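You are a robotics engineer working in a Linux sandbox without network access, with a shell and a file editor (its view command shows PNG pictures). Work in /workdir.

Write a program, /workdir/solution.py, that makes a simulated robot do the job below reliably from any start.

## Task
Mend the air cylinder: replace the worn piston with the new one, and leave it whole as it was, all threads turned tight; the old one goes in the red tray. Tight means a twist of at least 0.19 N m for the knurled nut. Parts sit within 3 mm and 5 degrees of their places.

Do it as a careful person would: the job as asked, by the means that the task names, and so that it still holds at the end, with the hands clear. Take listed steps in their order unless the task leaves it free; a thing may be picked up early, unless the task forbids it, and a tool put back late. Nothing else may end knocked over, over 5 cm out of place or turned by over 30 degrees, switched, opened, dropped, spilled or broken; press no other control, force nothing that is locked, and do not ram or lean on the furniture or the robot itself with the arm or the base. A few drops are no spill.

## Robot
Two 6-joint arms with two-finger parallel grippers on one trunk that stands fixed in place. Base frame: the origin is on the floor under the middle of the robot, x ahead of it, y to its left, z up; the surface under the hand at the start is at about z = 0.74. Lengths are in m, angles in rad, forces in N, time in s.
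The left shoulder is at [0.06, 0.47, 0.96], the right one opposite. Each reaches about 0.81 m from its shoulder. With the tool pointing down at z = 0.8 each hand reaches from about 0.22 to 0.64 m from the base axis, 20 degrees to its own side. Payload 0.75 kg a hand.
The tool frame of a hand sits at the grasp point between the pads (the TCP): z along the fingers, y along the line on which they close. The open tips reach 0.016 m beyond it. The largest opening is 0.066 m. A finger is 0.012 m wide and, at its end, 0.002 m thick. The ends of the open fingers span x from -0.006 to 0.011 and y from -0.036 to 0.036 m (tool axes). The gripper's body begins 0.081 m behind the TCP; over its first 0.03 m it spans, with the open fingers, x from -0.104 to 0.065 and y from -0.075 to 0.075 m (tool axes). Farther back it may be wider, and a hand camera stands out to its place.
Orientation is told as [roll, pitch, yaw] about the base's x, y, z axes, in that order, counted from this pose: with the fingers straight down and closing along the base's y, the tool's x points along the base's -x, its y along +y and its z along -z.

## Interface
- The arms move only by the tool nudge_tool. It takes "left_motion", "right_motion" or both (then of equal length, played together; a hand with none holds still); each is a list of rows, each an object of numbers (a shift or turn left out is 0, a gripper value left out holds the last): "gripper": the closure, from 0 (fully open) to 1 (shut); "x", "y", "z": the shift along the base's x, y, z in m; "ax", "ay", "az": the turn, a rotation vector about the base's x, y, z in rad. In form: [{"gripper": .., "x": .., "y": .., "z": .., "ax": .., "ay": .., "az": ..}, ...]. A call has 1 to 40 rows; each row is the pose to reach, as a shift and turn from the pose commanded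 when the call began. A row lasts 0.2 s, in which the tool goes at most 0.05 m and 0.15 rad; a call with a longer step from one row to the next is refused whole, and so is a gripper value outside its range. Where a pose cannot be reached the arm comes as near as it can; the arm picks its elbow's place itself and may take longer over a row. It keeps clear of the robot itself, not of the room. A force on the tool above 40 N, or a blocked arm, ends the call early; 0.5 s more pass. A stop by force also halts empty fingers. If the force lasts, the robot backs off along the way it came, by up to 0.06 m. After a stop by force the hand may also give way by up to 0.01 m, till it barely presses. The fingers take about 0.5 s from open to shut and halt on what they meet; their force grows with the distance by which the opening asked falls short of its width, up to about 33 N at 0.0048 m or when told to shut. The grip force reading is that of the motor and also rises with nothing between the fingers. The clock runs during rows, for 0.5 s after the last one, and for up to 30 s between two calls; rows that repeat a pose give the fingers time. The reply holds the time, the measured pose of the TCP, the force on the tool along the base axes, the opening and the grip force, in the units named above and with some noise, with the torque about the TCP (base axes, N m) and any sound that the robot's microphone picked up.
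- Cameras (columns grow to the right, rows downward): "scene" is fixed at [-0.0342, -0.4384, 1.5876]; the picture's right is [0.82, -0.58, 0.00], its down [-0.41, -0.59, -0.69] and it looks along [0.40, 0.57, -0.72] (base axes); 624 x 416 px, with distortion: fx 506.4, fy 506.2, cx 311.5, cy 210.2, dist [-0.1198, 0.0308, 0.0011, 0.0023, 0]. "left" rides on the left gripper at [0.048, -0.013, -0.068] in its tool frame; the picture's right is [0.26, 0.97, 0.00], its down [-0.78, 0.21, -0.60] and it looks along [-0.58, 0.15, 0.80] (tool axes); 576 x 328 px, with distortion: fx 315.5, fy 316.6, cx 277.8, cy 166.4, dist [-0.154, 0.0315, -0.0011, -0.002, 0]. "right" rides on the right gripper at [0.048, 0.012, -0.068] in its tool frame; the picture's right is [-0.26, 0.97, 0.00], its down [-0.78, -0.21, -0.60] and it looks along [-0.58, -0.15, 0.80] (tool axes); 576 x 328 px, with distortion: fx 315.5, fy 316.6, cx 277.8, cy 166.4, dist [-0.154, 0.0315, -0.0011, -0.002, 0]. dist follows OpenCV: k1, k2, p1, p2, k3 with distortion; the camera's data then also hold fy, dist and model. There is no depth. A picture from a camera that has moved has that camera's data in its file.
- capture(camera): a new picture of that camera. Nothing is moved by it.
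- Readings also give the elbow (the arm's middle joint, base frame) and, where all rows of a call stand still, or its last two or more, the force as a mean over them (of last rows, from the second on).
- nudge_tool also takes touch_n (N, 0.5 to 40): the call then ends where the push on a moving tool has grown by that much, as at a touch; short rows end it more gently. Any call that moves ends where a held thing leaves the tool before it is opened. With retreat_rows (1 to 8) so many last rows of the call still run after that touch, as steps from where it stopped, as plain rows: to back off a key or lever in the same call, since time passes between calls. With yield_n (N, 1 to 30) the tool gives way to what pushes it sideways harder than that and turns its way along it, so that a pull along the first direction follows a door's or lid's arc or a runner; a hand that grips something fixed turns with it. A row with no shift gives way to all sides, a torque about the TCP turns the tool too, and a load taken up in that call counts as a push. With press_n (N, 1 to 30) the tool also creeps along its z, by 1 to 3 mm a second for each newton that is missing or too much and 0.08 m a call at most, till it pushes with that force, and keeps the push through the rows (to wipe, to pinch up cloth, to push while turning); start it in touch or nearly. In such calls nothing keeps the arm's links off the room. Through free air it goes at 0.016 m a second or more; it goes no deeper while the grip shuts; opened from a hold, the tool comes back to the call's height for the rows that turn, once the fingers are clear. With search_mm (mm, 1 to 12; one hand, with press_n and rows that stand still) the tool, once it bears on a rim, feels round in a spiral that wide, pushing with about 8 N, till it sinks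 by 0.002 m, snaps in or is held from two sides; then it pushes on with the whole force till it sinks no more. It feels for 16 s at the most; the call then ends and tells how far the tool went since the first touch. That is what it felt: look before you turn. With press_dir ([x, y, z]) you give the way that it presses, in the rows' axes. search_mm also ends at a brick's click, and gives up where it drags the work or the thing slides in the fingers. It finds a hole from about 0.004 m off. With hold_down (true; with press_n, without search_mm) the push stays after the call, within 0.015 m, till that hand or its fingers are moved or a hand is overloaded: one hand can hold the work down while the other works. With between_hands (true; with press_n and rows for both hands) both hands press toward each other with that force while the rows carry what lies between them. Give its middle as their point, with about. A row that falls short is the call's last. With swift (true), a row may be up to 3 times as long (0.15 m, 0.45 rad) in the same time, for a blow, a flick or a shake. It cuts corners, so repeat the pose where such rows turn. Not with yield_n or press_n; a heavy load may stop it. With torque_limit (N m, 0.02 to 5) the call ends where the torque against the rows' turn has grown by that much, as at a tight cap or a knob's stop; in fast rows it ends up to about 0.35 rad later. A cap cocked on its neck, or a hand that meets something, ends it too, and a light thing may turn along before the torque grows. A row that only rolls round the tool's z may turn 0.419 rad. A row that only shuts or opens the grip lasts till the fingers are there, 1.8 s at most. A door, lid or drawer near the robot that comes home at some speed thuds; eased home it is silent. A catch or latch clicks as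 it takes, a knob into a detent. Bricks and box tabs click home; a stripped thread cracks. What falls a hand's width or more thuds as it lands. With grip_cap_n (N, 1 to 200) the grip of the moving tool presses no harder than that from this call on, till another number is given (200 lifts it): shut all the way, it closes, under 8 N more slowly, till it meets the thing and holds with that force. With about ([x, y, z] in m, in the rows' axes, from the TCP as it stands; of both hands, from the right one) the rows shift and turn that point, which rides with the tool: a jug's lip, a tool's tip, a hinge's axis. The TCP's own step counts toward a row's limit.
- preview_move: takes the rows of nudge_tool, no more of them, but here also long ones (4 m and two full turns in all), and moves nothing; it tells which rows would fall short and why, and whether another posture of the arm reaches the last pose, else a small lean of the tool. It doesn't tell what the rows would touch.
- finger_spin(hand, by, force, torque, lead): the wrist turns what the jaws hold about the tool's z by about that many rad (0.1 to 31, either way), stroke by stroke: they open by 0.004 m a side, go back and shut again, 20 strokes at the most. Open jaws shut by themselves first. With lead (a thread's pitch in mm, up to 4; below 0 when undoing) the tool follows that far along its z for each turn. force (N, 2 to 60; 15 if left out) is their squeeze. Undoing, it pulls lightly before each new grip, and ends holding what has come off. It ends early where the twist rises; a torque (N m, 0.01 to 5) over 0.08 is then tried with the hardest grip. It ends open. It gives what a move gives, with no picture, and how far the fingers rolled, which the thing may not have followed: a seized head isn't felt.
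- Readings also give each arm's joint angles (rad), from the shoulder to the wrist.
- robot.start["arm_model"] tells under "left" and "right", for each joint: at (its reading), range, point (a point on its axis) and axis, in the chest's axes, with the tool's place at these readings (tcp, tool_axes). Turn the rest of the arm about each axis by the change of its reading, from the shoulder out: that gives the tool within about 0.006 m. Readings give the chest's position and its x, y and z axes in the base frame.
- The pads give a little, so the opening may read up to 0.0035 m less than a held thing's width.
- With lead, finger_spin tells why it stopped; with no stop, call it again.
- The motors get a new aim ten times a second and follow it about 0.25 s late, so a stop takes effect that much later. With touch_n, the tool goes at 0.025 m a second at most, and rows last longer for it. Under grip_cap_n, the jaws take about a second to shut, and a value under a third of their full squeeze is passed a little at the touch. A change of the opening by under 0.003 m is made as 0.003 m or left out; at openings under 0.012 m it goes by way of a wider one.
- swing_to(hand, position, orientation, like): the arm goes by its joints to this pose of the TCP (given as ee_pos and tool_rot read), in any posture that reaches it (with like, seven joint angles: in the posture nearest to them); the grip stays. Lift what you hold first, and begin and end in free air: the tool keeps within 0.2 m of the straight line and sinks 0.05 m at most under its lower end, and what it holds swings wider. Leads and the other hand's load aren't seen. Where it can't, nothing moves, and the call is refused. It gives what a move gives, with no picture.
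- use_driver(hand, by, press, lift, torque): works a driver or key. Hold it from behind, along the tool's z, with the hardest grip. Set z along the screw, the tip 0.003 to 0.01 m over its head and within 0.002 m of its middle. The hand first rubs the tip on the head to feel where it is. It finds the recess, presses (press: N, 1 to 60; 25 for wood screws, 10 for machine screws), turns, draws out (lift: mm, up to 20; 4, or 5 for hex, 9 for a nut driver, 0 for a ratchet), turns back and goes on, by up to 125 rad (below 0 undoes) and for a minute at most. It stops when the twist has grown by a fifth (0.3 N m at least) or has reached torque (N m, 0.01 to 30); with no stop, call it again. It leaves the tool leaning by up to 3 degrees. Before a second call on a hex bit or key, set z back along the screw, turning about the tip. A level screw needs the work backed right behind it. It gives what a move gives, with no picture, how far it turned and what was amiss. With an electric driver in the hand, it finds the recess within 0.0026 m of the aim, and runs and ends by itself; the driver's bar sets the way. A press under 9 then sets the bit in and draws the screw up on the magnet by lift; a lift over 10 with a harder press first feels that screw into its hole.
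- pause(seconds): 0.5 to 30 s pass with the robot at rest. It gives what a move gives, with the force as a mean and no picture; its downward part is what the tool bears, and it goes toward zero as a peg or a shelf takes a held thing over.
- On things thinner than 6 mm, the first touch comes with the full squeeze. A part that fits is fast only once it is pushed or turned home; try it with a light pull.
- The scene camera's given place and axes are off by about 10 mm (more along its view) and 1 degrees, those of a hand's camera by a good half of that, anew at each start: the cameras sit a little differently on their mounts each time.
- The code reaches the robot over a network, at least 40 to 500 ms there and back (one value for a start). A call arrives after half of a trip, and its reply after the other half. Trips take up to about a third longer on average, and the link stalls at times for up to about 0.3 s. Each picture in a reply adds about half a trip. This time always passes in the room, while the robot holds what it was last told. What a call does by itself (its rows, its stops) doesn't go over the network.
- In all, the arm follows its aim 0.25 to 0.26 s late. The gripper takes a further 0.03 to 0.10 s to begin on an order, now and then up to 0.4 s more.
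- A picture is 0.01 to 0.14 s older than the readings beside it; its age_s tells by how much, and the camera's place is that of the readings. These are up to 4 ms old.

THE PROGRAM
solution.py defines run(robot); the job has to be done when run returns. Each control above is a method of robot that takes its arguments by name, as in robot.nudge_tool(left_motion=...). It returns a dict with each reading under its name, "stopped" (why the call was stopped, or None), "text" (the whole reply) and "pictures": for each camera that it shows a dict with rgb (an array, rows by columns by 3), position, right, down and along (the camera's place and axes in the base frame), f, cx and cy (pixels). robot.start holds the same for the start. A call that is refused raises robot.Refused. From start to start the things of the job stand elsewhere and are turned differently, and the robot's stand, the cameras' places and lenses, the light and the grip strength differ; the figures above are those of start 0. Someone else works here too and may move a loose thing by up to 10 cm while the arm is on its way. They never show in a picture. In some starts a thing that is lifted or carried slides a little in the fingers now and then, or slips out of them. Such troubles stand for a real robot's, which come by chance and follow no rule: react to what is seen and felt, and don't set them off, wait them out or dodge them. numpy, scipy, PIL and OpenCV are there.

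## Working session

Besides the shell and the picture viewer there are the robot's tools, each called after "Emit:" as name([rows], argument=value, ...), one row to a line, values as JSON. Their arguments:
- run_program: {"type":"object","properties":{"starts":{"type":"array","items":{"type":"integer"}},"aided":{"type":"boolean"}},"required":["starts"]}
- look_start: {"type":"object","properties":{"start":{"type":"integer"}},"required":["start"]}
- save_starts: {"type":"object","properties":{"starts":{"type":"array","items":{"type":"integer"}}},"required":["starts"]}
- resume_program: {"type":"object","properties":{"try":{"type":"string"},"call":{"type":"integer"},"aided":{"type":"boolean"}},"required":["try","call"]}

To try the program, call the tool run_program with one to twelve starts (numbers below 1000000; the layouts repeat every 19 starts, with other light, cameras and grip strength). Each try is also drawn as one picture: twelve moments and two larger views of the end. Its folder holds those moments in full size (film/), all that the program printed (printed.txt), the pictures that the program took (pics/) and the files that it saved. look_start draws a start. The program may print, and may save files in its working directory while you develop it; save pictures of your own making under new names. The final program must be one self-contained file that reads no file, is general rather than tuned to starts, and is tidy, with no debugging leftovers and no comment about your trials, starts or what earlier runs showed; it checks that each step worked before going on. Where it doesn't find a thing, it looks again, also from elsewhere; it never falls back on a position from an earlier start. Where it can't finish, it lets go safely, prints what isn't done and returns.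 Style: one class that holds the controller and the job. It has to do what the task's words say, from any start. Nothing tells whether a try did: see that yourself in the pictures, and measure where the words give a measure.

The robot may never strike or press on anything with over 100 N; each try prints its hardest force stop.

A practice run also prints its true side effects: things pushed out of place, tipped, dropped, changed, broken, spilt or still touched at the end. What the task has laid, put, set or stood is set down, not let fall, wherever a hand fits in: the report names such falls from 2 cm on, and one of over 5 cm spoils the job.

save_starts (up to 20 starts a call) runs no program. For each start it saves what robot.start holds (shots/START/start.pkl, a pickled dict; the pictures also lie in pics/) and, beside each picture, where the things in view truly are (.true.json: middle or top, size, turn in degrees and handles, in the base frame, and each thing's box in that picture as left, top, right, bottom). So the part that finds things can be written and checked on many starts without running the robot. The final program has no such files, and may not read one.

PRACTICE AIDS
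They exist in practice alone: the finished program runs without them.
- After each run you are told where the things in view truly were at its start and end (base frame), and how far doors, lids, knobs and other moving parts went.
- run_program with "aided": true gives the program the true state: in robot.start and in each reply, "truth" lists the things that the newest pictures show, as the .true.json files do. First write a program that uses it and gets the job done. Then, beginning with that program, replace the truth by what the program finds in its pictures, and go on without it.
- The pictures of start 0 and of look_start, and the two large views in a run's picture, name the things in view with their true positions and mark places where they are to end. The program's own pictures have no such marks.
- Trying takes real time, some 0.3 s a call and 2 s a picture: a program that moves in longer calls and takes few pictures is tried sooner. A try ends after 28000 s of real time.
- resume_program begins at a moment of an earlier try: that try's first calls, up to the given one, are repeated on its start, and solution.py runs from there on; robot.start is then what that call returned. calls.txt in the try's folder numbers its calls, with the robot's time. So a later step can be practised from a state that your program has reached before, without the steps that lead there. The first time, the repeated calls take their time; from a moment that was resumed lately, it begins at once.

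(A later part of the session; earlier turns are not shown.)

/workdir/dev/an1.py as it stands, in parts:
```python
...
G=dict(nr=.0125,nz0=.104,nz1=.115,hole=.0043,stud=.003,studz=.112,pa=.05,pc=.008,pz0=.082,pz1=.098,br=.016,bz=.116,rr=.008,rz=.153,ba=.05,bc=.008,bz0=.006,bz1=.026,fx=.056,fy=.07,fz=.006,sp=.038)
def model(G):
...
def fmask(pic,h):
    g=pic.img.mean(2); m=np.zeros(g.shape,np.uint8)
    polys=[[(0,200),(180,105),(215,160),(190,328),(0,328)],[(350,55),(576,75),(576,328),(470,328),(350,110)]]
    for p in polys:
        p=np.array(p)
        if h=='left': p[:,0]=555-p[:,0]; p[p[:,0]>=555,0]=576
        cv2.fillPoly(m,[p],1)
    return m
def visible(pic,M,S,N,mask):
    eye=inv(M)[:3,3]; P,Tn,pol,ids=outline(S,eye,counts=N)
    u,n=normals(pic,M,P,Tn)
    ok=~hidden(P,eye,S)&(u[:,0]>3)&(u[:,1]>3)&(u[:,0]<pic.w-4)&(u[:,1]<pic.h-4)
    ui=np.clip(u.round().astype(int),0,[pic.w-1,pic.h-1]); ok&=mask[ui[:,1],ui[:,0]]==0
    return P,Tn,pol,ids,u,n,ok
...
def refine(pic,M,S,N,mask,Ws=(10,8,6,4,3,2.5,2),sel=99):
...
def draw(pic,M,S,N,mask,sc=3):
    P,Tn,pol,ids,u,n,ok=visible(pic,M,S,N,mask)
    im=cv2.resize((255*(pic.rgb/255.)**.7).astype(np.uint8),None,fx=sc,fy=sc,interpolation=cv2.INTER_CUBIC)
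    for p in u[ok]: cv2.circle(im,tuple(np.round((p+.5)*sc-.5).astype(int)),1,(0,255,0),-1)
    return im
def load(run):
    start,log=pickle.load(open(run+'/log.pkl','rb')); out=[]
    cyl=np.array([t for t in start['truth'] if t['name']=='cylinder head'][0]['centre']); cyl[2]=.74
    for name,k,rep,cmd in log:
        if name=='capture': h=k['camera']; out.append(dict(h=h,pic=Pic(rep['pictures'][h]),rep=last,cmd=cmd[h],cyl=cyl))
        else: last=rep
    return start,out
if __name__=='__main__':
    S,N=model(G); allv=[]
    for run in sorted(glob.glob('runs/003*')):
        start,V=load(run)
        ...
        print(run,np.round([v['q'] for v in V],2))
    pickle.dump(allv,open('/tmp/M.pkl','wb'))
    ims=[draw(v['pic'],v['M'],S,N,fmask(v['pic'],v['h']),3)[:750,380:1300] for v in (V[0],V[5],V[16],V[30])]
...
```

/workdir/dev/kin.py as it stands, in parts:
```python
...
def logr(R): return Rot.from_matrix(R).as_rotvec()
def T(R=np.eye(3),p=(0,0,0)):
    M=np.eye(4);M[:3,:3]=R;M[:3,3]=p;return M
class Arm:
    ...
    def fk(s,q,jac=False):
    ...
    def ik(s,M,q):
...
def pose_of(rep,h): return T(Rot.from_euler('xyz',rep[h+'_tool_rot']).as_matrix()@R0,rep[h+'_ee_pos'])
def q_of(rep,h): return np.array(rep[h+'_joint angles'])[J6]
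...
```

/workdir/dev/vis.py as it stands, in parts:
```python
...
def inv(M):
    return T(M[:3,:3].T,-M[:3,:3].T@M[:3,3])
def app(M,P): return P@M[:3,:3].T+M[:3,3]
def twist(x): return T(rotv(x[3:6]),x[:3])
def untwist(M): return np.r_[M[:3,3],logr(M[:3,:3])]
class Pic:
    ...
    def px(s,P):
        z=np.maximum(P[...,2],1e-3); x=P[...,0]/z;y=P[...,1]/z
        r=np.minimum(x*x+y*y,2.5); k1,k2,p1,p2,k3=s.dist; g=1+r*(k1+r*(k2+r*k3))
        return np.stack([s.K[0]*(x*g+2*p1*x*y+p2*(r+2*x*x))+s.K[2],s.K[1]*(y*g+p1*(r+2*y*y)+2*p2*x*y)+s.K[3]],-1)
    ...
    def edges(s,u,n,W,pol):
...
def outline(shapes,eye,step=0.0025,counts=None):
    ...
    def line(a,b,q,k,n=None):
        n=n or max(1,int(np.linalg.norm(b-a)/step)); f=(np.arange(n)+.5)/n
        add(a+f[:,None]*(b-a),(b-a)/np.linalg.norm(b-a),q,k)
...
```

View /tmp/a.png

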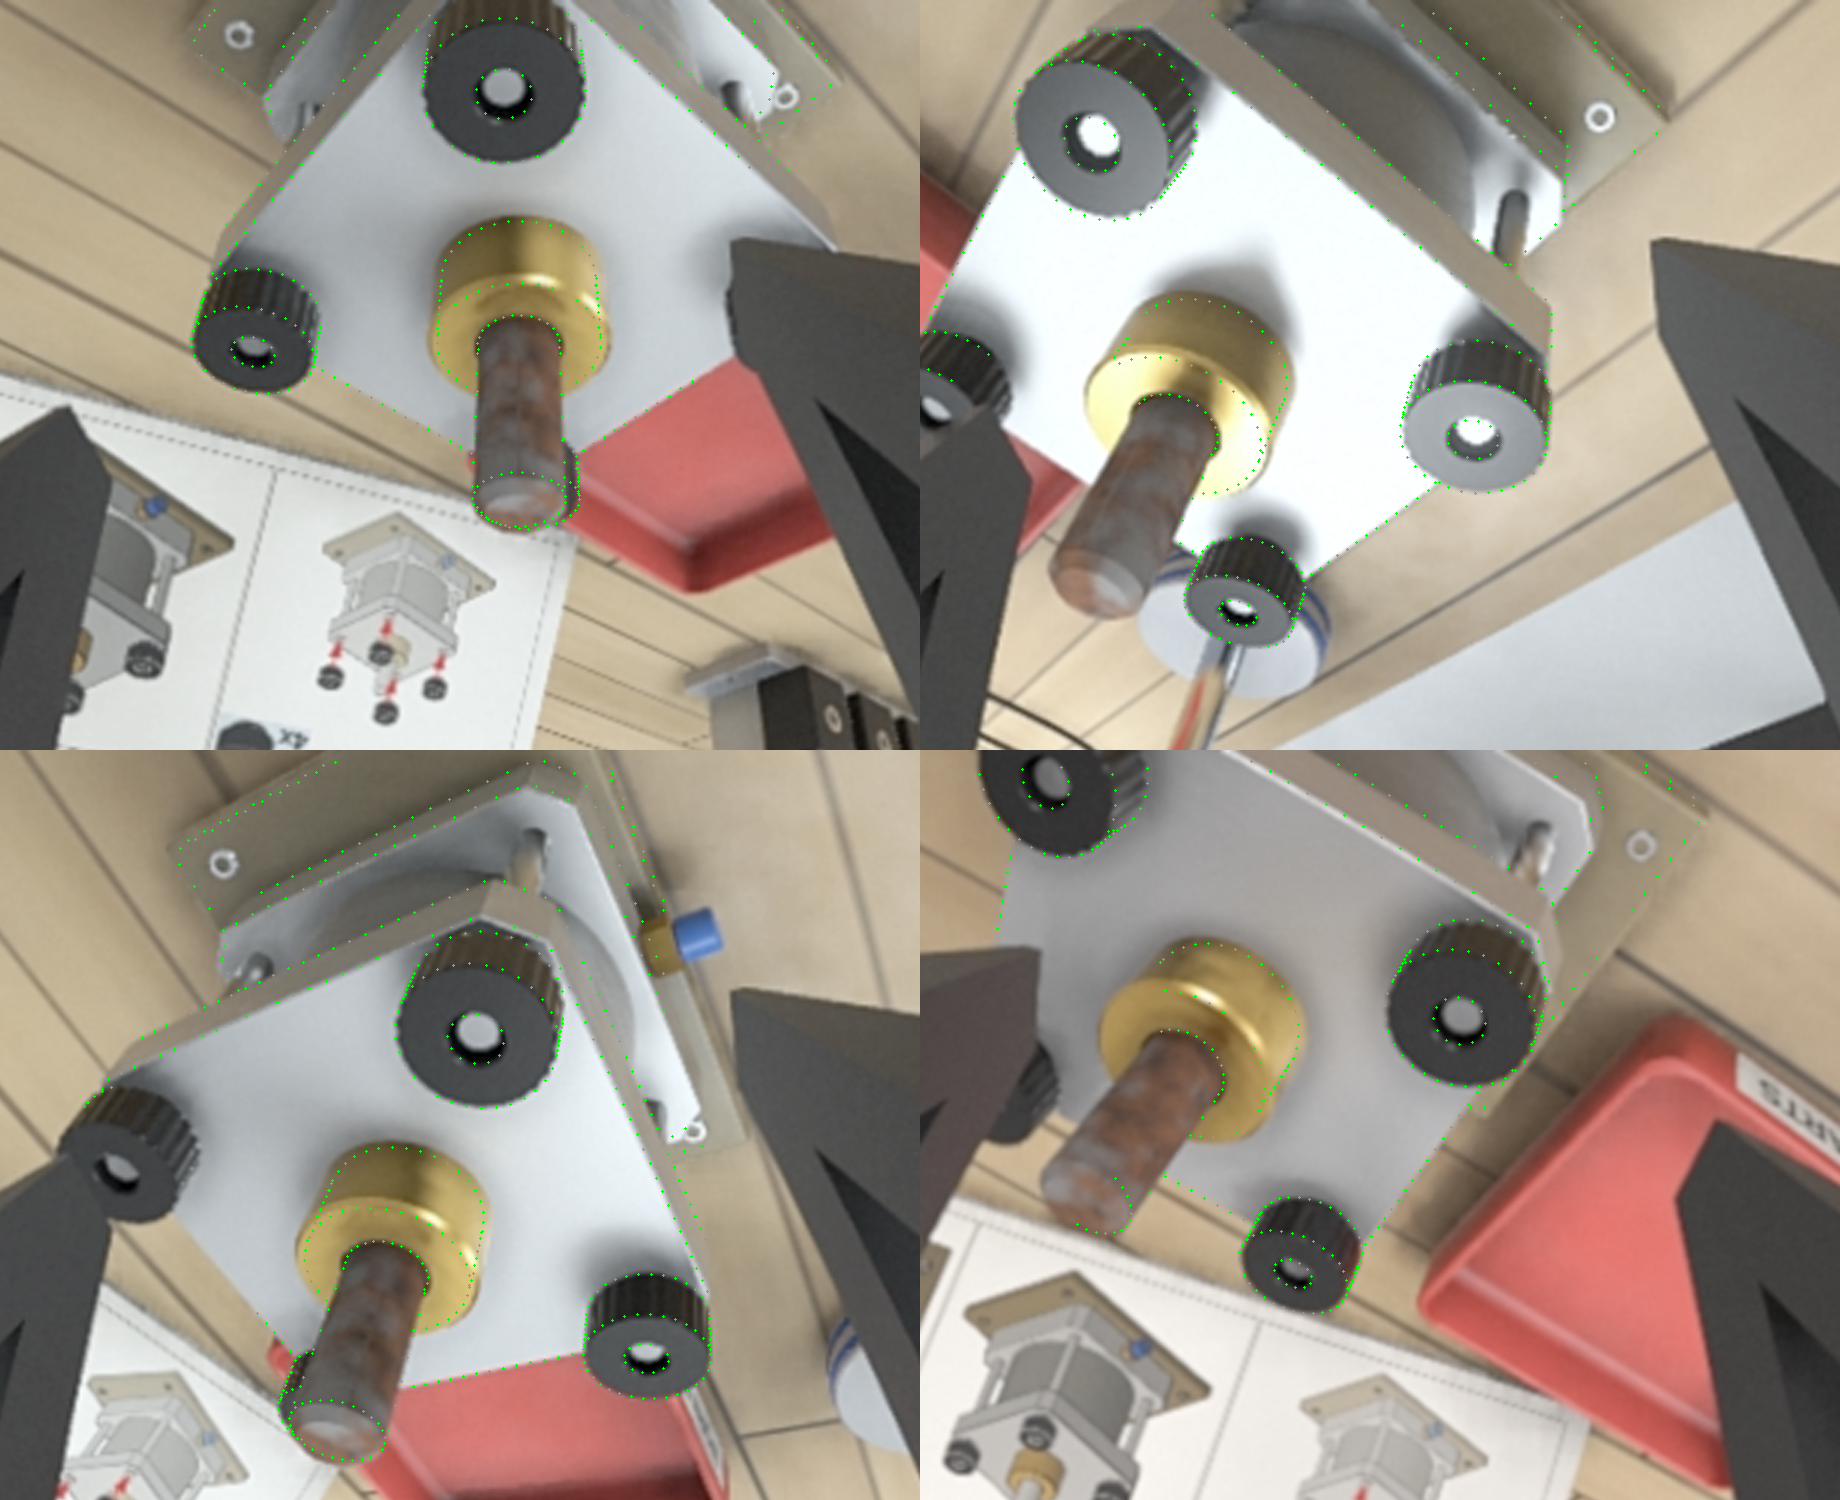

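```bash
cd /workdir && cat > dev/an2.py <<'EOF'
src=open('/workdir/dev/an1.py').read().split("if __name__")[0]; exec(src)
Ms=pickle.load(open('/tmp/M.pkl','rb')); V=[]
for run in sorted(glob.glob('runs/003*')):
    start,W=load(run)
    for v in W: v['run']=run
    V+=W
for v,M in zip(V,Ms): v['M']=M
G.update(br=.017,bz0=.006,bz1=.028,fx=.055)
keys=[k for k in G if k not in('stud','studz','sp','pz1')]
for it,W in enumerate((4,3,2,2)):
    H=np.eye(len(keys))*1e5;b=np.zeros(len(keys))
    for v in V[::2]:
        pic=v['pic'];mask=fmask(pic,v['h']);S,N=model(G)
        v['M'],q,_=refine(pic,v['M'],S,N,mask,(2,),sel=11 if it<2 else 99); M=v['M']
        P,Tn,pol,ids,u,n,ok=visible(pic,M,S,N,mask)
        off,g=pic.edges(u[ok],n[ok],W,pol[ok]); w=g/(g+8)*(g>2)/(1+(off/(W/3))**2)
        J=[((pic.px(app(M@twist(e*1e-5),P))-u)*n).sum(1)[ok]/1e-5 for e in np.eye(6)]
        for k in keys:
            G2=dict(G);G2[k]+=1e-5; P2=outline(model(G2)[0],inv(M)[:3,3],counts=N)[0]
            J.append(((pic.px(app(M,P2))-u)*n).sum(1)[ok]/1e-5)
        J=np.array(J).T; A=J.T@(J*w[:,None]); r=J.T@(w*off)
        K=A[6:,:6]@np.linalg.inv(A[:6,:6]); H+=A[6:,6:]-K@A[:6,6:]; b+=r[6:]-K@r[:6]
    d=np.linalg.solve(H,b)
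    for k,x in zip(keys,d): G[k]+=x*1.3
    print({k:round(float(G[k])*1e3,2) for k in G})
S,N=model(G)
for v in V: v['M'],v['q'],_=refine(v['pic'],v['M'],S,N,fmask(v['pic'],v['h']),(3,2,2))
pickle.dump([dict(h=v['h'],run=v['run'],M=v['M'],q=v['q'],cam=v['pic'].pose,rep={k:x for k,x in v['rep'].items() if k not in('pictures','truth')},cmd=v['cmd'],cyl=v['cyl']) for v in V],open('/tmp/V.pkl','wb'))
ims=[draw(v['pic'],v['M'],S,N,fmask(v['pic'],v['h']),4)[:800,560:1500] for v in (V[104+5],V[104+16])]
cv2.imwrite('/tmp/a.png',np.hstack(ims[:2])[...,::-1])
EOF
time python3 dev/an2.py
```

```text
{'nr': 12.21, 'nz0': 103.92, 'nz1': 115.02, 'hole': 4.12, 'stud': 3.0, 'studz': 112.0, 'pa': 49.92, 'pc': 8.42, 'pz0': 83.14, 'pz1': 98.0, 'br': 17.33, 'bz': 116.45, 'rr': 8.18, 'rz': 153.51, 'ba': 49.83, 'bc': 7.79, 'bz0': 10.56, 'bz1': 29.84, 'fx': 55.18, 'fy': 70.54, 'fz': 6.46, 'sp': 38.0}
{'nr': 12.22, 'nz0': 103.96, 'nz1': 115.08, 'hole': 4.17, 'stud': 3.0, 'studz': 112.0, 'pa': 49.96, 'pc': 8.58, 'pz0': 83.28, 'pz1': 98.0, 'br': 17.48, 'bz': 116.48, 'rr': 8.16, 'rz': 153.56, 'ba': 49.85, 'bc': 7.91, 'bz0': 11.74, 'bz1': 30.06, 'fx': 55.33, 'fy': 71.05, 'fz': 7.59, 'sp': 38.0}
{'nr': 12.22, 'nz0': 104.0, 'nz1': 115.06, 'hole': 4.25, 'stud': 3.0, 'studz': 112.0, 'pa': 50.0, 'pc': 8.62, 'pz0': 83.38, 'pz1': 98.0, 'br': 17.6, 'bz': 116.29, 'rr': 8.1, 'rz': 153.6, 'ba': 49.88, 'bc': 7.93, 'bz0': 11.57, 'bz1': 30.03, 'fx': 55.49, 'fy': 71.41, 'fz': 8.38, 'sp': 38.0}
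{'nr': 12.23, 'nz0': 103.94, 'nz1': 114.99, 'hole': 4.28, 'stud': 3.0, 'studz': 112.0, 'pa': 50.01, 'pc': 8.59, 'pz0': 83.31, 'pz1': 98.0, 'br': 17.77, 'bz': 115.73, 'rr': 8.06, 'rz': 153.57, 'ba': 49.9, 'bc': 7.94, 'bz0': 11.47, 'bz1': 29.94, 'fx': 55.61, 'fy': 71.58, 'fz': 8.66, 'sp': 38.0}
real	1m32.066s
user	1m16.984s
sys	0m12.394s
```

View /tmp/a.png

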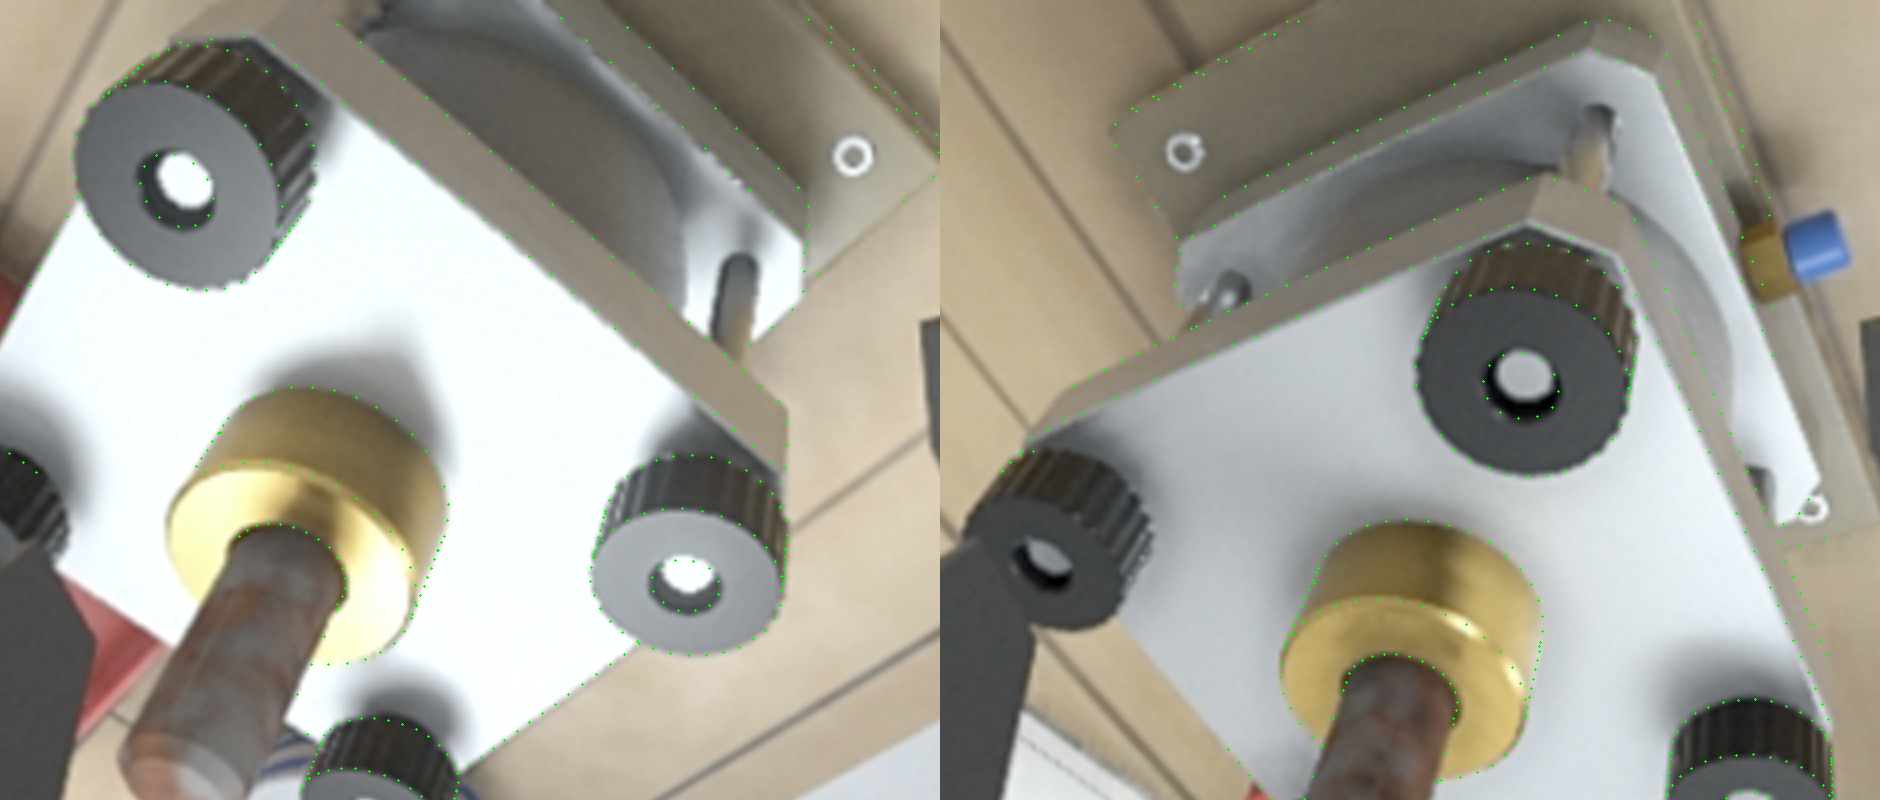

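```bash
cd /workdir && cat > dev/an3.py <<'EOF'
exec(open('/workdir/dev/kin.py').read()); exec(open('/workdir/dev/vis.py').read())
from scipy.optimize import least_squares
V=pickle.load(open('/tmp/V.pkl','rb'))
for run in sorted(set(v['run'] for v in V)):
    start,_=pickle.load(open(run+'/log.pkl','rb'))
    for h in('right','left'):
        W=[v for v in V if v['run']==run and v['h']==h]; A=Arm(start,h)
        Xs=np.array([untwist(inv(pose_of(v['rep'],h))@v['cam']) for v in W]); X0=twist(Xs.mean(0))
        Q=np.array([A.ik(pose_of(v['rep'],h),q_of(v['rep'],h))[0] for v in W])
        QC=np.array([A.ik(v['cmd'],q)[0] for v,q in zip(W,Q)])
        cams=[T(p=v['cyl'])@inv(v['M']) for v in W]
        print(run,h,'mount sd',Xs.std(0),'q-read sd',(Q-[q_of(v['rep'],h) for v in W]).std(0))
        def tau(q):
            M,J=A.fk(q,True); com=M[:3,3]-0.11*M[:3,2]-0.01*M[:3,0]; 
            t=-(J[2]+np.cross(J[3:].T,com-M[:3,3])[:,2])
            return t
        TA=np.array([tau(q) for q in Q]); 
        SG=np.sign(np.diff(Q,axis=0,prepend=Q[:1]))
        def res(x,mode):
            r=[]
            for q,t,sg,Cm in zip(Q,TA,SG,cams):
                d=x[:6].copy()
                if mode>=1: d+=x[12:18]*t
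                if mode==2: d+=x[18:24]*sg
                if mode==3: d+=x[18:24]*np.sign(t)
                E=A.fk(q+d)@X0@twist(x[6:12])@inv(X0); F=Cm@inv(X0)
                r.append(np.r_[E[:3,3]-F[:3,3],0.2*logr(E[:3,:3]@F[:3,:3].T)])
            return np.r_[np.ravel(r),x*0.002]
        r=res(np.zeros(24),0)[:-24].reshape(-1,6); print('  raw mean',r.mean(0)*1e3,'sd',r.std(0)*1e3)
        for mode in range(4):
            s=least_squares(res,np.zeros(24),args=(mode,)); r=s.fun[:-24].reshape(-1,6)
            print('  ',mode,'sd',(r.std(0)*1e3).round(2),'off',s.x[:6].round(3),'X',(s.x[6:12]*1e3).round(1),s.x[12:18].round(3) if mode else '',s.x[18:].round(4) if mode>1 else '')
EOF
time python3 dev/an3.py
```

```text
runs/003_start0 right mount sd [0.0004 0.0003 0.0002 0.0013 0.0023 0.0011] q-read sd [0.0007 0.0005 0.0011 0.001  0.001  0.0009]
  raw mean [-0.63    1.6333 -4.8301 -0.8978 -0.8046 -4.0699] sd [1.0199 1.1006 0.3563 1.2277 2.003  0.3505]
   0 sd [0.2  0.22 0.24 0.28 0.3  0.18] off [-0.003  0.    -0.005  0.004  0.008 -0.012] X [-3.2  1.9 -2.8 -4.5 17.1 -2. ]  
   1 sd [0.2  0.22 0.24 0.28 0.31 0.17] off [-0.003  0.001 -0.004  0.004  0.008 -0.012] X [-3.2  2.  -2.9 -4.4 17.1 -2. ] [-0.    -0.    -0.005 -0.01  -0.013  0.076] 
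   2 sd [0.2  0.21 0.23 0.28 0.3  0.17] off [-0.003  0.002 -0.005  0.004  0.008 -0.012] X [-3.2  2.  -2.9 -4.6 17.1 -2. ] [ 0.    -0.003  0.001  0.023 -0.018  0.074] [ 0.      0.0001 -0.      0.0005 -0.0001 -0.0001]
   3 sd [0.2  0.22 0.24 0.28 0.31 0.15] off [-0.003  0.    -0.002  0.004  0.008 -0.012] X [-3.2  1.9 -2.9 -4.4 17.1 -2.1] [-0.    -0.    -0.005  0.001 -0.013 -0.002] [ 0.      0.0002 -0.0018 -0.0002  0.      0.0004]
runs/003_start0 left mount sd [0.0004 0.0006 0.0002 0.002  0.0014 0.0012] q-read sd [0.0008 0.0007 0.0013 0.001  0.0011 0.0012]
  raw mean [-7.3174 13.7224 11.0009 -5.8495 14.4109 12.9147] sd [8.7528 7.8954 2.2722 0.8228 1.4794 1.7931]
   0 sd [0.43 0.28 0.49 0.41 0.47 0.35] off [ 0.029  0.015 -0.01  -0.079 -0.009 -0.009] X [ 3.9  5.8 16.5 -9.  -6.4  6.8]  
   1 sd [0.45 0.27 0.27 0.41 0.5  0.33] off [ 0.029  0.025 -0.036 -0.078 -0.01  -0.01 ] X [ 3.9  6.3 15.6 -8.7 -6.3  7. ] [-0.    -0.017  0.085 -0.067 -0.088  0.084] 
   2 sd [0.41 0.27 0.26 0.4  0.48 0.33] off [ 0.029  0.028 -0.035 -0.078 -0.011 -0.01 ] X [ 3.9  6.6 15.1 -8.8 -6.2  7. ] [ 0.    -0.019  0.085 -0.044 -0.113  0.059] [-0.0005 -0.      0.0001  0.0001  0.0001 -0.0003]
   3 sd [0.45 0.27 0.27 0.4  0.5  0.32] off [ 0.029  0.013 -0.018 -0.078 -0.005 -0.009] X [ 3.9  6.3 15.7 -8.6 -6.2  6.9] [ 0.    -0.017  0.086 -0.035 -0.085 -0.015] [ 0.      0.0126 -0.0179 -0.0005 -0.0049  0.0006]
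runs/003_start4 right mount sd [0.0005 0.0003 0.0002 0.0011 0.0014 0.001 ] q-read sd [0.0006 0.001  0.0014 0.0008 0.001  0.001 ]
  raw mean [ 3.913  -4.0961  0.9131 -4.2956  2.8377 -7.7042] sd [0.8549 1.7915 0.7477 0.7793 0.9301 0.5925]
   0 sd [0.5  0.76 0.45 0.31 0.4  0.39] off [ 0.003 -0.02   0.026  0.013 -0.029 -0.019] X [  0.8  -4.7   2.9  -3.8  11.9 -15.4]  
   1 sd [0.43 0.65 0.27 0.48 0.43 0.35] off [ 0.003 -0.039  0.034  0.012 -0.025 -0.019] X [  0.9  -5.2   3.8  -4.5  12.  -15.4] [-0.     0.03  -0.024  0.132 -0.065 -0.174] 
   2 sd [0.45 0.62 0.28 0.46 0.42 0.33] off [ 0.003 -0.039  0.039  0.012 -0.025 -0.019] X [  1.   -5.7   4.8  -4.5  12.  -15.3] [ 0.     0.027 -0.036  0.12  -0.017 -0.193] [ 0.0006  0.0001 -0.0002  0.0003  0.0001  0.0006]
   3 sd [0.43 0.65 0.27 0.49 0.43 0.35] off [ 0.003 -0.019  0.017  0.012 -0.013 -0.019] X [  0.9  -5.2   3.8  -4.5  12.  -15.4] [-0.     0.03  -0.024  0.149 -0.066 -0.092] [ 0.     -0.0193  0.017  -0.0002 -0.0127 -0.0004]
runs/003_start4 left mount sd [0.0006 0.0004 0.0001 0.0008 0.0008 0.0009] q-read sd [0.0006 0.0009 0.0012 0.0009 0.0013 0.0011]
  raw mean [ 6.3266 -2.3786 -7.0266  5.1925 -2.3666  7.0416] sd [3.2198 6.3215 1.3631 1.6257 1.654  1.2029]
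   0 sd [0.24 0.29 0.38 0.22 0.29 0.2 ] off [-0.012 -0.013  0.011  0.038 -0.01  -0.027] X [ -1.6  -4.7  -8.5   1.9 -12.   25.1]  
   1 sd [0.21 0.23 0.15 0.27 0.27 0.2 ] off [-0.012 -0.024  0.023  0.038 -0.009 -0.027] X [ -1.6  -5.   -7.9   1.2 -12.2  25.1] [ 0.     0.019 -0.041  0.087  0.022 -0.002] 
   2 sd [0.2  0.24 0.15 0.27 0.26 0.19] off [-0.012 -0.024  0.023  0.038 -0.009 -0.027] X [ -1.6  -5.1  -7.8   1.2 -12.3  25.1] [-0.     0.02  -0.039  0.082  0.025  0.037] [ 0.0002 -0.     -0.     -0.0002 -0.0001 -0.0002]
   3 sd [0.21 0.23 0.15 0.27 0.26 0.21] off [-0.012 -0.012  0.011  0.038 -0.009 -0.027] X [ -1.6  -5.   -7.9   1.2 -12.2  25.1] [-0.     0.019 -0.038  0.083  0.027 -0.027] [ 0.     -0.0119  0.0112  0.     -0.0004  0.0001]
runs/003_start6 right mount sd [0.0005 0.0004 0.0002 0.001  0.0011 0.0013] q-read sd [0.0006 0.0006 0.001  0.0009 0.0012 0.0011]
  raw mean [-2.7294  4.3956  2.7119  6.796  -4.6157 -3.906 ] sd [3.5238 1.5682 1.0123 1.1652 1.8253 0.7728]
   0 sd [0.34 0.73 0.66 0.46 0.47 0.36] off [-0.013  0.025 -0.032  0.002  0.054 -0.017] X [ 3.1  1.6 -0.9 -9.4 15.5 -9.4]  
   1 sd [0.28 0.63 0.24 0.61 0.45 0.34] off [-0.013  0.052 -0.043  0.002  0.052 -0.017] X [ 3.   2.3 -2.1 -8.4 15.3 -9.4] [-0.    -0.045  0.037 -0.172 -0.063  0.051] 
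   2 sd [0.29 0.57 0.2  0.58 0.46 0.34] off [-0.013  0.05  -0.041  0.002  0.051 -0.017] X [ 2.9  2.5 -2.5 -8.4 15.3 -9.5] [ 0.    -0.039  0.028 -0.162 -0.086 -0.066] [-0.0004 -0.      0.0006 -0.      0.0003  0.0006]
   3 sd [0.29 0.63 0.24 0.6  0.44 0.34] off [-0.013  0.026 -0.022  0.002  0.026 -0.017] X [ 3.   2.3 -2.1 -8.3 15.3 -9.4] [-0.    -0.045  0.037 -0.222 -0.062 -0.012] [-0.      0.0258 -0.0216  0.0006  0.0258  0.0003]
runs/003_start6 left mount sd [0.0006 0.0006 0.0002 0.0011 0.0009 0.0005] q-read sd [0.0008 0.0009 0.0013 0.0008 0.0012 0.0011]
  raw mean [ -3.5458   3.389    2.729  -12.2632   9.6256  19.8226] sd [2.859  2.39   1.0092 1.018  1.0267 1.2875]
   0 sd [0.47 0.4  0.52 0.27 0.37 0.24] off [ 0.017  0.02  -0.024 -0.06   0.019 -0.038] X [  1.3   4.4   2.9   3.  -21.7  30.9]  
   1 sd [0.42 0.33 0.21 0.33 0.42 0.22] off [ 0.017  0.039 -0.034 -0.06   0.018 -0.038] X [  1.3   4.6   2.5   3.3 -21.7  30.9] [-0.    -0.034  0.033 -0.055  0.027  0.153] 
   2 sd [0.38 0.34 0.2  0.3  0.41 0.24] off [ 0.017  0.04  -0.041 -0.06   0.019 -0.038] X [  1.2   4.6   2.3   3.2 -21.8  30.8] [ 0.    -0.035  0.053 -0.038 -0.015  0.123] [-0.0003  0.0004  0.0008  0.0001  0.0002 -0.0001]
   3 sd [0.42 0.33 0.21 0.33 0.42 0.21] off [ 0.017  0.02  -0.017 -0.06   0.009 -0.038] X [  1.3   4.6   2.5   3.3 -21.7  30.9] [-0.    -0.034  0.032 -0.047  0.027  0.051] [-0.      0.0196 -0.0172 -0.0001  0.0089  0.0005]
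real	0m40.002s
user	0m38.592s
sys	0m0.509s
```

```bash
cd /workdir && cat > dev/an4.py <<'EOF'
exec(open('/workdir/dev/kin.py').read()); exec(open('/workdir/dev/vis.py').read())
from scipy.optimize import least_squares
V=pickle.load(open('/tmp/V.pkl','rb'))
for run in sorted(set(v['run'] for v in V)):
    start,_=pickle.load(open(run+'/log.pkl','rb'))
    for h in('right','left'):
        W=[v for v in V if v['run']==run and v['h']==h]; A=Arm(start,h)
        Xs=np.array([untwist(inv(pose_of(v['rep'],h))@v['cam']) for v in W]); X0=twist(Xs.mean(0))
        Q1=np.array([A.ik(pose_of(v['rep'],h),q_of(v['rep'],h))[0] for v in W])
        Q2=np.array([A.ik(v['cam']@inv(X0),q_of(v['rep'],h))[0] for v in W])
        Q3=np.array([q_of(v['rep'],h) for v in W])
        cams=[T(p=v['cyl'])@inv(v['M']) for v in W]
        print(run,h,Xs.mean(0))
        if run.endswith('6') and h=='left': print(np.c_[(Xs-Xs.mean(0))*1e3,Q1[:,5]][np.argsort(Q1[:,5])].round(2))
        def res(x,mode,Q):
            r=[]
            for q,Cm in zip(Q,cams):
                d=x[:6].copy()
                if mode==2: d+=x[15:21]*(q-Q.mean(0))
                E=A.fk(q+d)@X0@twist(x[6:12])@inv(X0); F=Cm@inv(X0)
                if mode>=1: E[:3,3]+=x[12:15]
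                r.append(np.r_[E[:3,3]-F[:3,3],0.2*logr(E[:3,:3]@F[:3,:3].T)])
            return np.r_[np.ravel(r),x*0.002]
        for nm,Q,mode in (('pose',Q1,1),('cam',Q2,1),('q',Q3,1),('pose',Q1,2)):
            s=least_squares(res,np.zeros(21),args=(mode,Q)); r=s.fun[:-21].reshape(-1,6)
            print('  ',nm,mode,'sd',(r.std(0)*1e3).round(2),'off',s.x[:6].round(3),'X',(s.x[6:12]*1e3).round(1),(s.x[12:15]*1e3).round(1),s.x[15:].round(4) if mode>1 else '')
EOF
time python3 dev/an4.py
```

```text
runs/003_start0 right [ 0.0473  0.0123 -0.0673 -0.4467 -0.5826  1.7598]
   pose 1 sd [0.2  0.23 0.24 0.26 0.3  0.15] off [ 0.    -0.001 -0.001  0.004  0.005 -0.011] X [-3.   1.3 -2.1 -4.6 16.2 -1. ] [ 1.3 -0.4  1.9] 
   cam 1 sd [0.21 0.23 0.22 0.25 0.29 0.17] off [ 0.001 -0.002 -0.001  0.005  0.004 -0.01 ] X [-3.2  1.4 -1.8 -3.9 15.1 -1.2] [ 1.3 -0.7  1.2] 
   q 1 sd [0.35 0.34 0.45 0.32 0.33 0.23] off [ 0.     0.    -0.     0.004  0.004 -0.011] X [-3.   1.1 -1.8 -4.6 16.4 -0.8] [ 1.3 -0.5  2.7] 
   pose 2 sd [0.21 0.22 0.24 0.25 0.3  0.15] off [-0.    -0.007  0.004  0.004  0.006 -0.011] X [-3.   1.1 -1.7 -4.6 16.3 -1.1] [1.9 0.8 0.9] [ 0.0044  0.0003 -0.0022 -0.0008 -0.0017  0.0002]
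runs/003_start0 left [ 0.047  -0.0127 -0.0678 -0.5447 -0.4205  1.2646]
   pose 1 sd [0.25 0.25 0.28 0.35 0.29 0.32] off [ 0.018  0.005  0.001 -0.077 -0.011 -0.015] X [ 4.3  5.3 17.1 -9.2 -9.8 11.1] [-3.8 -4.8 -1. ] 
   cam 1 sd [0.21 0.24 0.28 0.35 0.3  0.26] off [ 0.017  0.006  0.    -0.078 -0.009 -0.015] X [  4.1   5.7  17.4 -10.6 -10.5  11.2] [-4.3 -4.3 -0.7] 
   q 1 sd [0.37 0.34 0.36 0.36 0.35 0.3 ] off [ 0.018  0.006  0.001 -0.077 -0.012 -0.015] X [ 4.3  4.9 17.6 -8.9 -9.7 10.9] [-4.  -4.5  0.2] 
   pose 2 sd [0.25 0.25 0.27 0.33 0.28 0.31] off [ 0.018  0.004  0.004 -0.077 -0.012 -0.015] X [ 4.3  5.6 16.6 -9.2 -9.5 10.9] [-3.4 -5.  -1.2] [-0.0009 -0.0016 -0.0011  0.0003  0.0024 -0.0003]
runs/003_start4 right [ 0.0473  0.0123 -0.0673 -0.4493 -0.5822  1.7583]
   pose 1 sd [0.26 0.22 0.21 0.23 0.37 0.34] off [-0.005  0.003 -0.007  0.015 -0.02  -0.024] X [  0.6  -2.7   0.7  -3.2  14.3 -18.9] [-6.2 -1.3 -0.9] 
   cam 1 sd [0.21 0.15 0.17 0.19 0.37 0.19] off [-0.007  0.001 -0.006  0.015 -0.018 -0.025] X [  0.3  -2.8   1.4  -3.7  15.3 -19.5] [-7.6 -0.1 -0.9] 
   q 1 sd [0.38 0.3  0.43 0.32 0.35 0.31] off [-0.005  0.    -0.006  0.014 -0.018 -0.023] X [  0.8  -3.5   1.3  -2.6  14.3 -18.2] [-5.7 -1.3 -1.1] 
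   pose 2 sd [0.25 0.21 0.21 0.23 0.35 0.33] off [-0.005  0.009 -0.014  0.015 -0.019 -0.023] X [  0.7  -2.5   0.5  -3.2  14.1 -18.8] [-6.7 -2.3 -0. ] [-0.0013  0.0014  0.0025  0.0031 -0.0009 -0.0002]
runs/003_start4 left [ 0.0472 -0.0129 -0.0679 -0.5443 -0.4182  1.2638]
   pose 1 sd [0.16 0.16 0.15 0.22 0.28 0.21] off [-0.014 -0.003  0.001  0.038 -0.011 -0.028] X [ -1.5  -4.   -9.2   2.2 -12.6  25.9] [-2.3  1.   1.1] 
   cam 1 sd [0.17 0.15 0.17 0.18 0.25 0.14] off [-0.013 -0.003  0.     0.038 -0.01  -0.028] X [ -2.   -3.7  -9.2   2.1 -12.1  26. ] [-1.8  2.2  0.8] 
   q 1 sd [0.31 0.22 0.31 0.26 0.25 0.21] off [-0.013 -0.001 -0.     0.038 -0.011 -0.028] X [ -1.6  -3.4  -9.7   2.2 -12.4  25.8] [-2.4  1.4  0.9] 
   pose 2 sd [0.17 0.16 0.15 0.23 0.27 0.2 ] off [-0.014 -0.008  0.004  0.038 -0.009 -0.028] X [ -1.6  -4.7  -8.1   2.1 -12.7  26. ] [-1.9  0.5  0.9] [ 0.0045  0.002   0.0003 -0.0027 -0.0012  0.0002]
runs/003_start6 right [ 0.0473  0.013  -0.067  -0.4475 -0.5826  1.7601]
   pose 1 sd [0.15 0.18 0.22 0.3  0.36 0.28] off [ 0.005  0.002 -0.002 -0.001  0.047 -0.008] X [ 3.8 -1.1  2.6 -9.4 10.3 -2.3] [10.1 -1.7  1.3] 
   cam 1 sd [0.16 0.2  0.22 0.27 0.33 0.17] off [ 0.005  0.001 -0.002 -0.     0.048 -0.008] X [ 4.3 -1.5  3.3 -9.   9.8 -2.4] [10.5 -2.7  1.3] 
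   q 1 sd [0.27 0.35 0.43 0.29 0.36 0.27] off [ 0.006  0.005 -0.005 -0.001  0.048 -0.007] X [ 3.8 -0.4  1.6 -8.9  9.7 -1.8] [10.6 -2.5  0.6] 
   pose 2 sd [0.15 0.16 0.2  0.31 0.35 0.28] off [ 0.004  0.008 -0.004 -0.001  0.044 -0.008] X [ 3.8 -1.2  2.7 -9.5 10.3 -2.5] [ 9.3 -2.4  3.8] [-0.0016  0.      0.0032 -0.0028  0.0038 -0.0001]
runs/003_start6 left [ 0.0471 -0.012  -0.0677 -0.5435 -0.4191  1.2644]
[[ 1.23  0.09 -0.2  -1.56  0.11  0.13 -1.75]
 [ 1.04  0.72 -0.12 -0.29 -1.09  0.57 -1.48]
 [ 0.8   0.25 -0.02 -0.67 -0.52 -0.99 -1.4 ]
 [ 0.93  0.58  0.11 -0.49  0.56  0.5  -1.29]
 [ 1.22  0.36 -0.34 -0.16  1.69  0.04 -1.24]
 [ 0.33  0.22  0.25 -1.2   0.41  0.39 -1.  ]
 [ 0.31  0.73  0.06 -0.16  0.1   0.36 -0.98]
 [ 0.38  0.71 -0.04 -1.39 -0.53 -0.42 -0.89]
 [ 0.36  0.21 -0.22 -1.52  0.13 -0.03 -0.76]
 [ 0.02  0.41  0.17 -1.56 -1.15  0.23 -0.67]
 [ 0.03  0.37  0.13  0.79 -1.   -0.39 -0.6 ]
 [-0.18  0.31  0.04 -0.99 -0.89 -0.39 -0.46]
 [ 0.01  0.2   0.08 -0.44 -1.16 -0.65 -0.41]
 [-0.49  0.15 -0.07 -0.14  0.02  0.2  -0.31]
 [-0.59  0.19 -0.14  0.31  0.38  0.85 -0.25]
 [-0.17  0.42 -0.31  0.82 -0.75 -0.43 -0.21]
 [-0.13  0.56  0.18 -1.   -1.31 -0.81 -0.15]
 [-0.24  0.26  0.07  0.06 -0.06  0.39 -0.14]
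 [-0.54 -0.15  0.03  0.65 -1.17 -0.9   0.19]
 [-0.64 -0.03 -0.17  2.11 -0.14  0.66  0.22]
 [-0.96 -1.09 -0.    0.    0.68  0.18  0.78]
 [-0.59 -1.13 -0.1   1.61  1.45  0.1   0.92]
 [-0.69 -0.81  0.32  1.48  0.23  0.24  1.19]
 [-0.33 -1.06 -0.02  0.6   1.82 -0.44  1.25]
 [-0.48 -1.2   0.32  1.71  0.37  0.22  1.37]
 [-0.64 -1.28 -0.02  1.43  1.82  0.39  1.62]]
   pose 1 sd [0.18 0.2  0.2  0.28 0.34 0.21] off [ 0.021  0.     0.001 -0.061  0.015 -0.036] X [  1.1   2.4   4.8   2.5 -20.2  29.4] [ 4.2 -2.4 -0.1] 
   cam 1 sd [0.17 0.21 0.22 0.23 0.3  0.2 ] off [ 0.02   0.001 -0.001 -0.061  0.017 -0.036] X [  1.6   2.9   5.    2.1 -20.9  29.4] [ 2.4 -2.4 -0.5] 
   q 1 sd [0.33 0.29 0.42 0.28 0.38 0.25] off [ 0.02  -0.    -0.    -0.06   0.017 -0.036] X [  1.    3.1   4.    2.1 -20.4  29.5] [ 4.1 -2.7 -1.6] 
   pose 2 sd [0.18 0.2  0.19 0.26 0.34 0.2 ] off [ 0.021  0.003  0.001 -0.061  0.013 -0.036] X [  1.1   1.9   5.6   2.3 -20.2  29.4] [ 3.7 -1.9  2.2] [-0.0001 -0.001   0.001  -0.0035  0.0005  0.0005]
real	0m25.752s
user	0m25.324s
sys	0m0.553s
```

```bash
cd /workdir; P=runs/002_start0/pics; python3 - <<'EOF'
import cv2,numpy as np
out=[]
for f in ['shots/13/pics/000_right.png','runs/002_start0/pics/025_right.png','shots/4/pics/000_left.png','runs/002_start0/pics/028_right.png']:
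    im=cv2.imread(f); im=(255*np.clip(im/255.*2.2,0,1)**.7).astype(np.uint8); im=cv2.resize(im,None,fx=1.6,fy=1.6,interpolation=cv2.INTER_CUBIC)
    for x in range(0,576,50): cv2.putText(im,str(x),(int(x*1.6),12),0,.4,(0,0,255)); cv2.line(im,(int(x*1.6),0),(int(x*1.6),6),(0,0,255))
    for y in range(0,328,50): cv2.putText(im,str(y),(8,int(y*1.6)+4),0,.4,(0,0,255)); cv2.line(im,(0,int(y*1.6)),(6,int(y*1.6)),(0,0,255))
    out.append(im)
cv2.imwrite('/tmp/a.png',np.vstack([np.hstack(out[:2]),np.hstack(out[2:])]))
EOF
```

```text
(no output)
```

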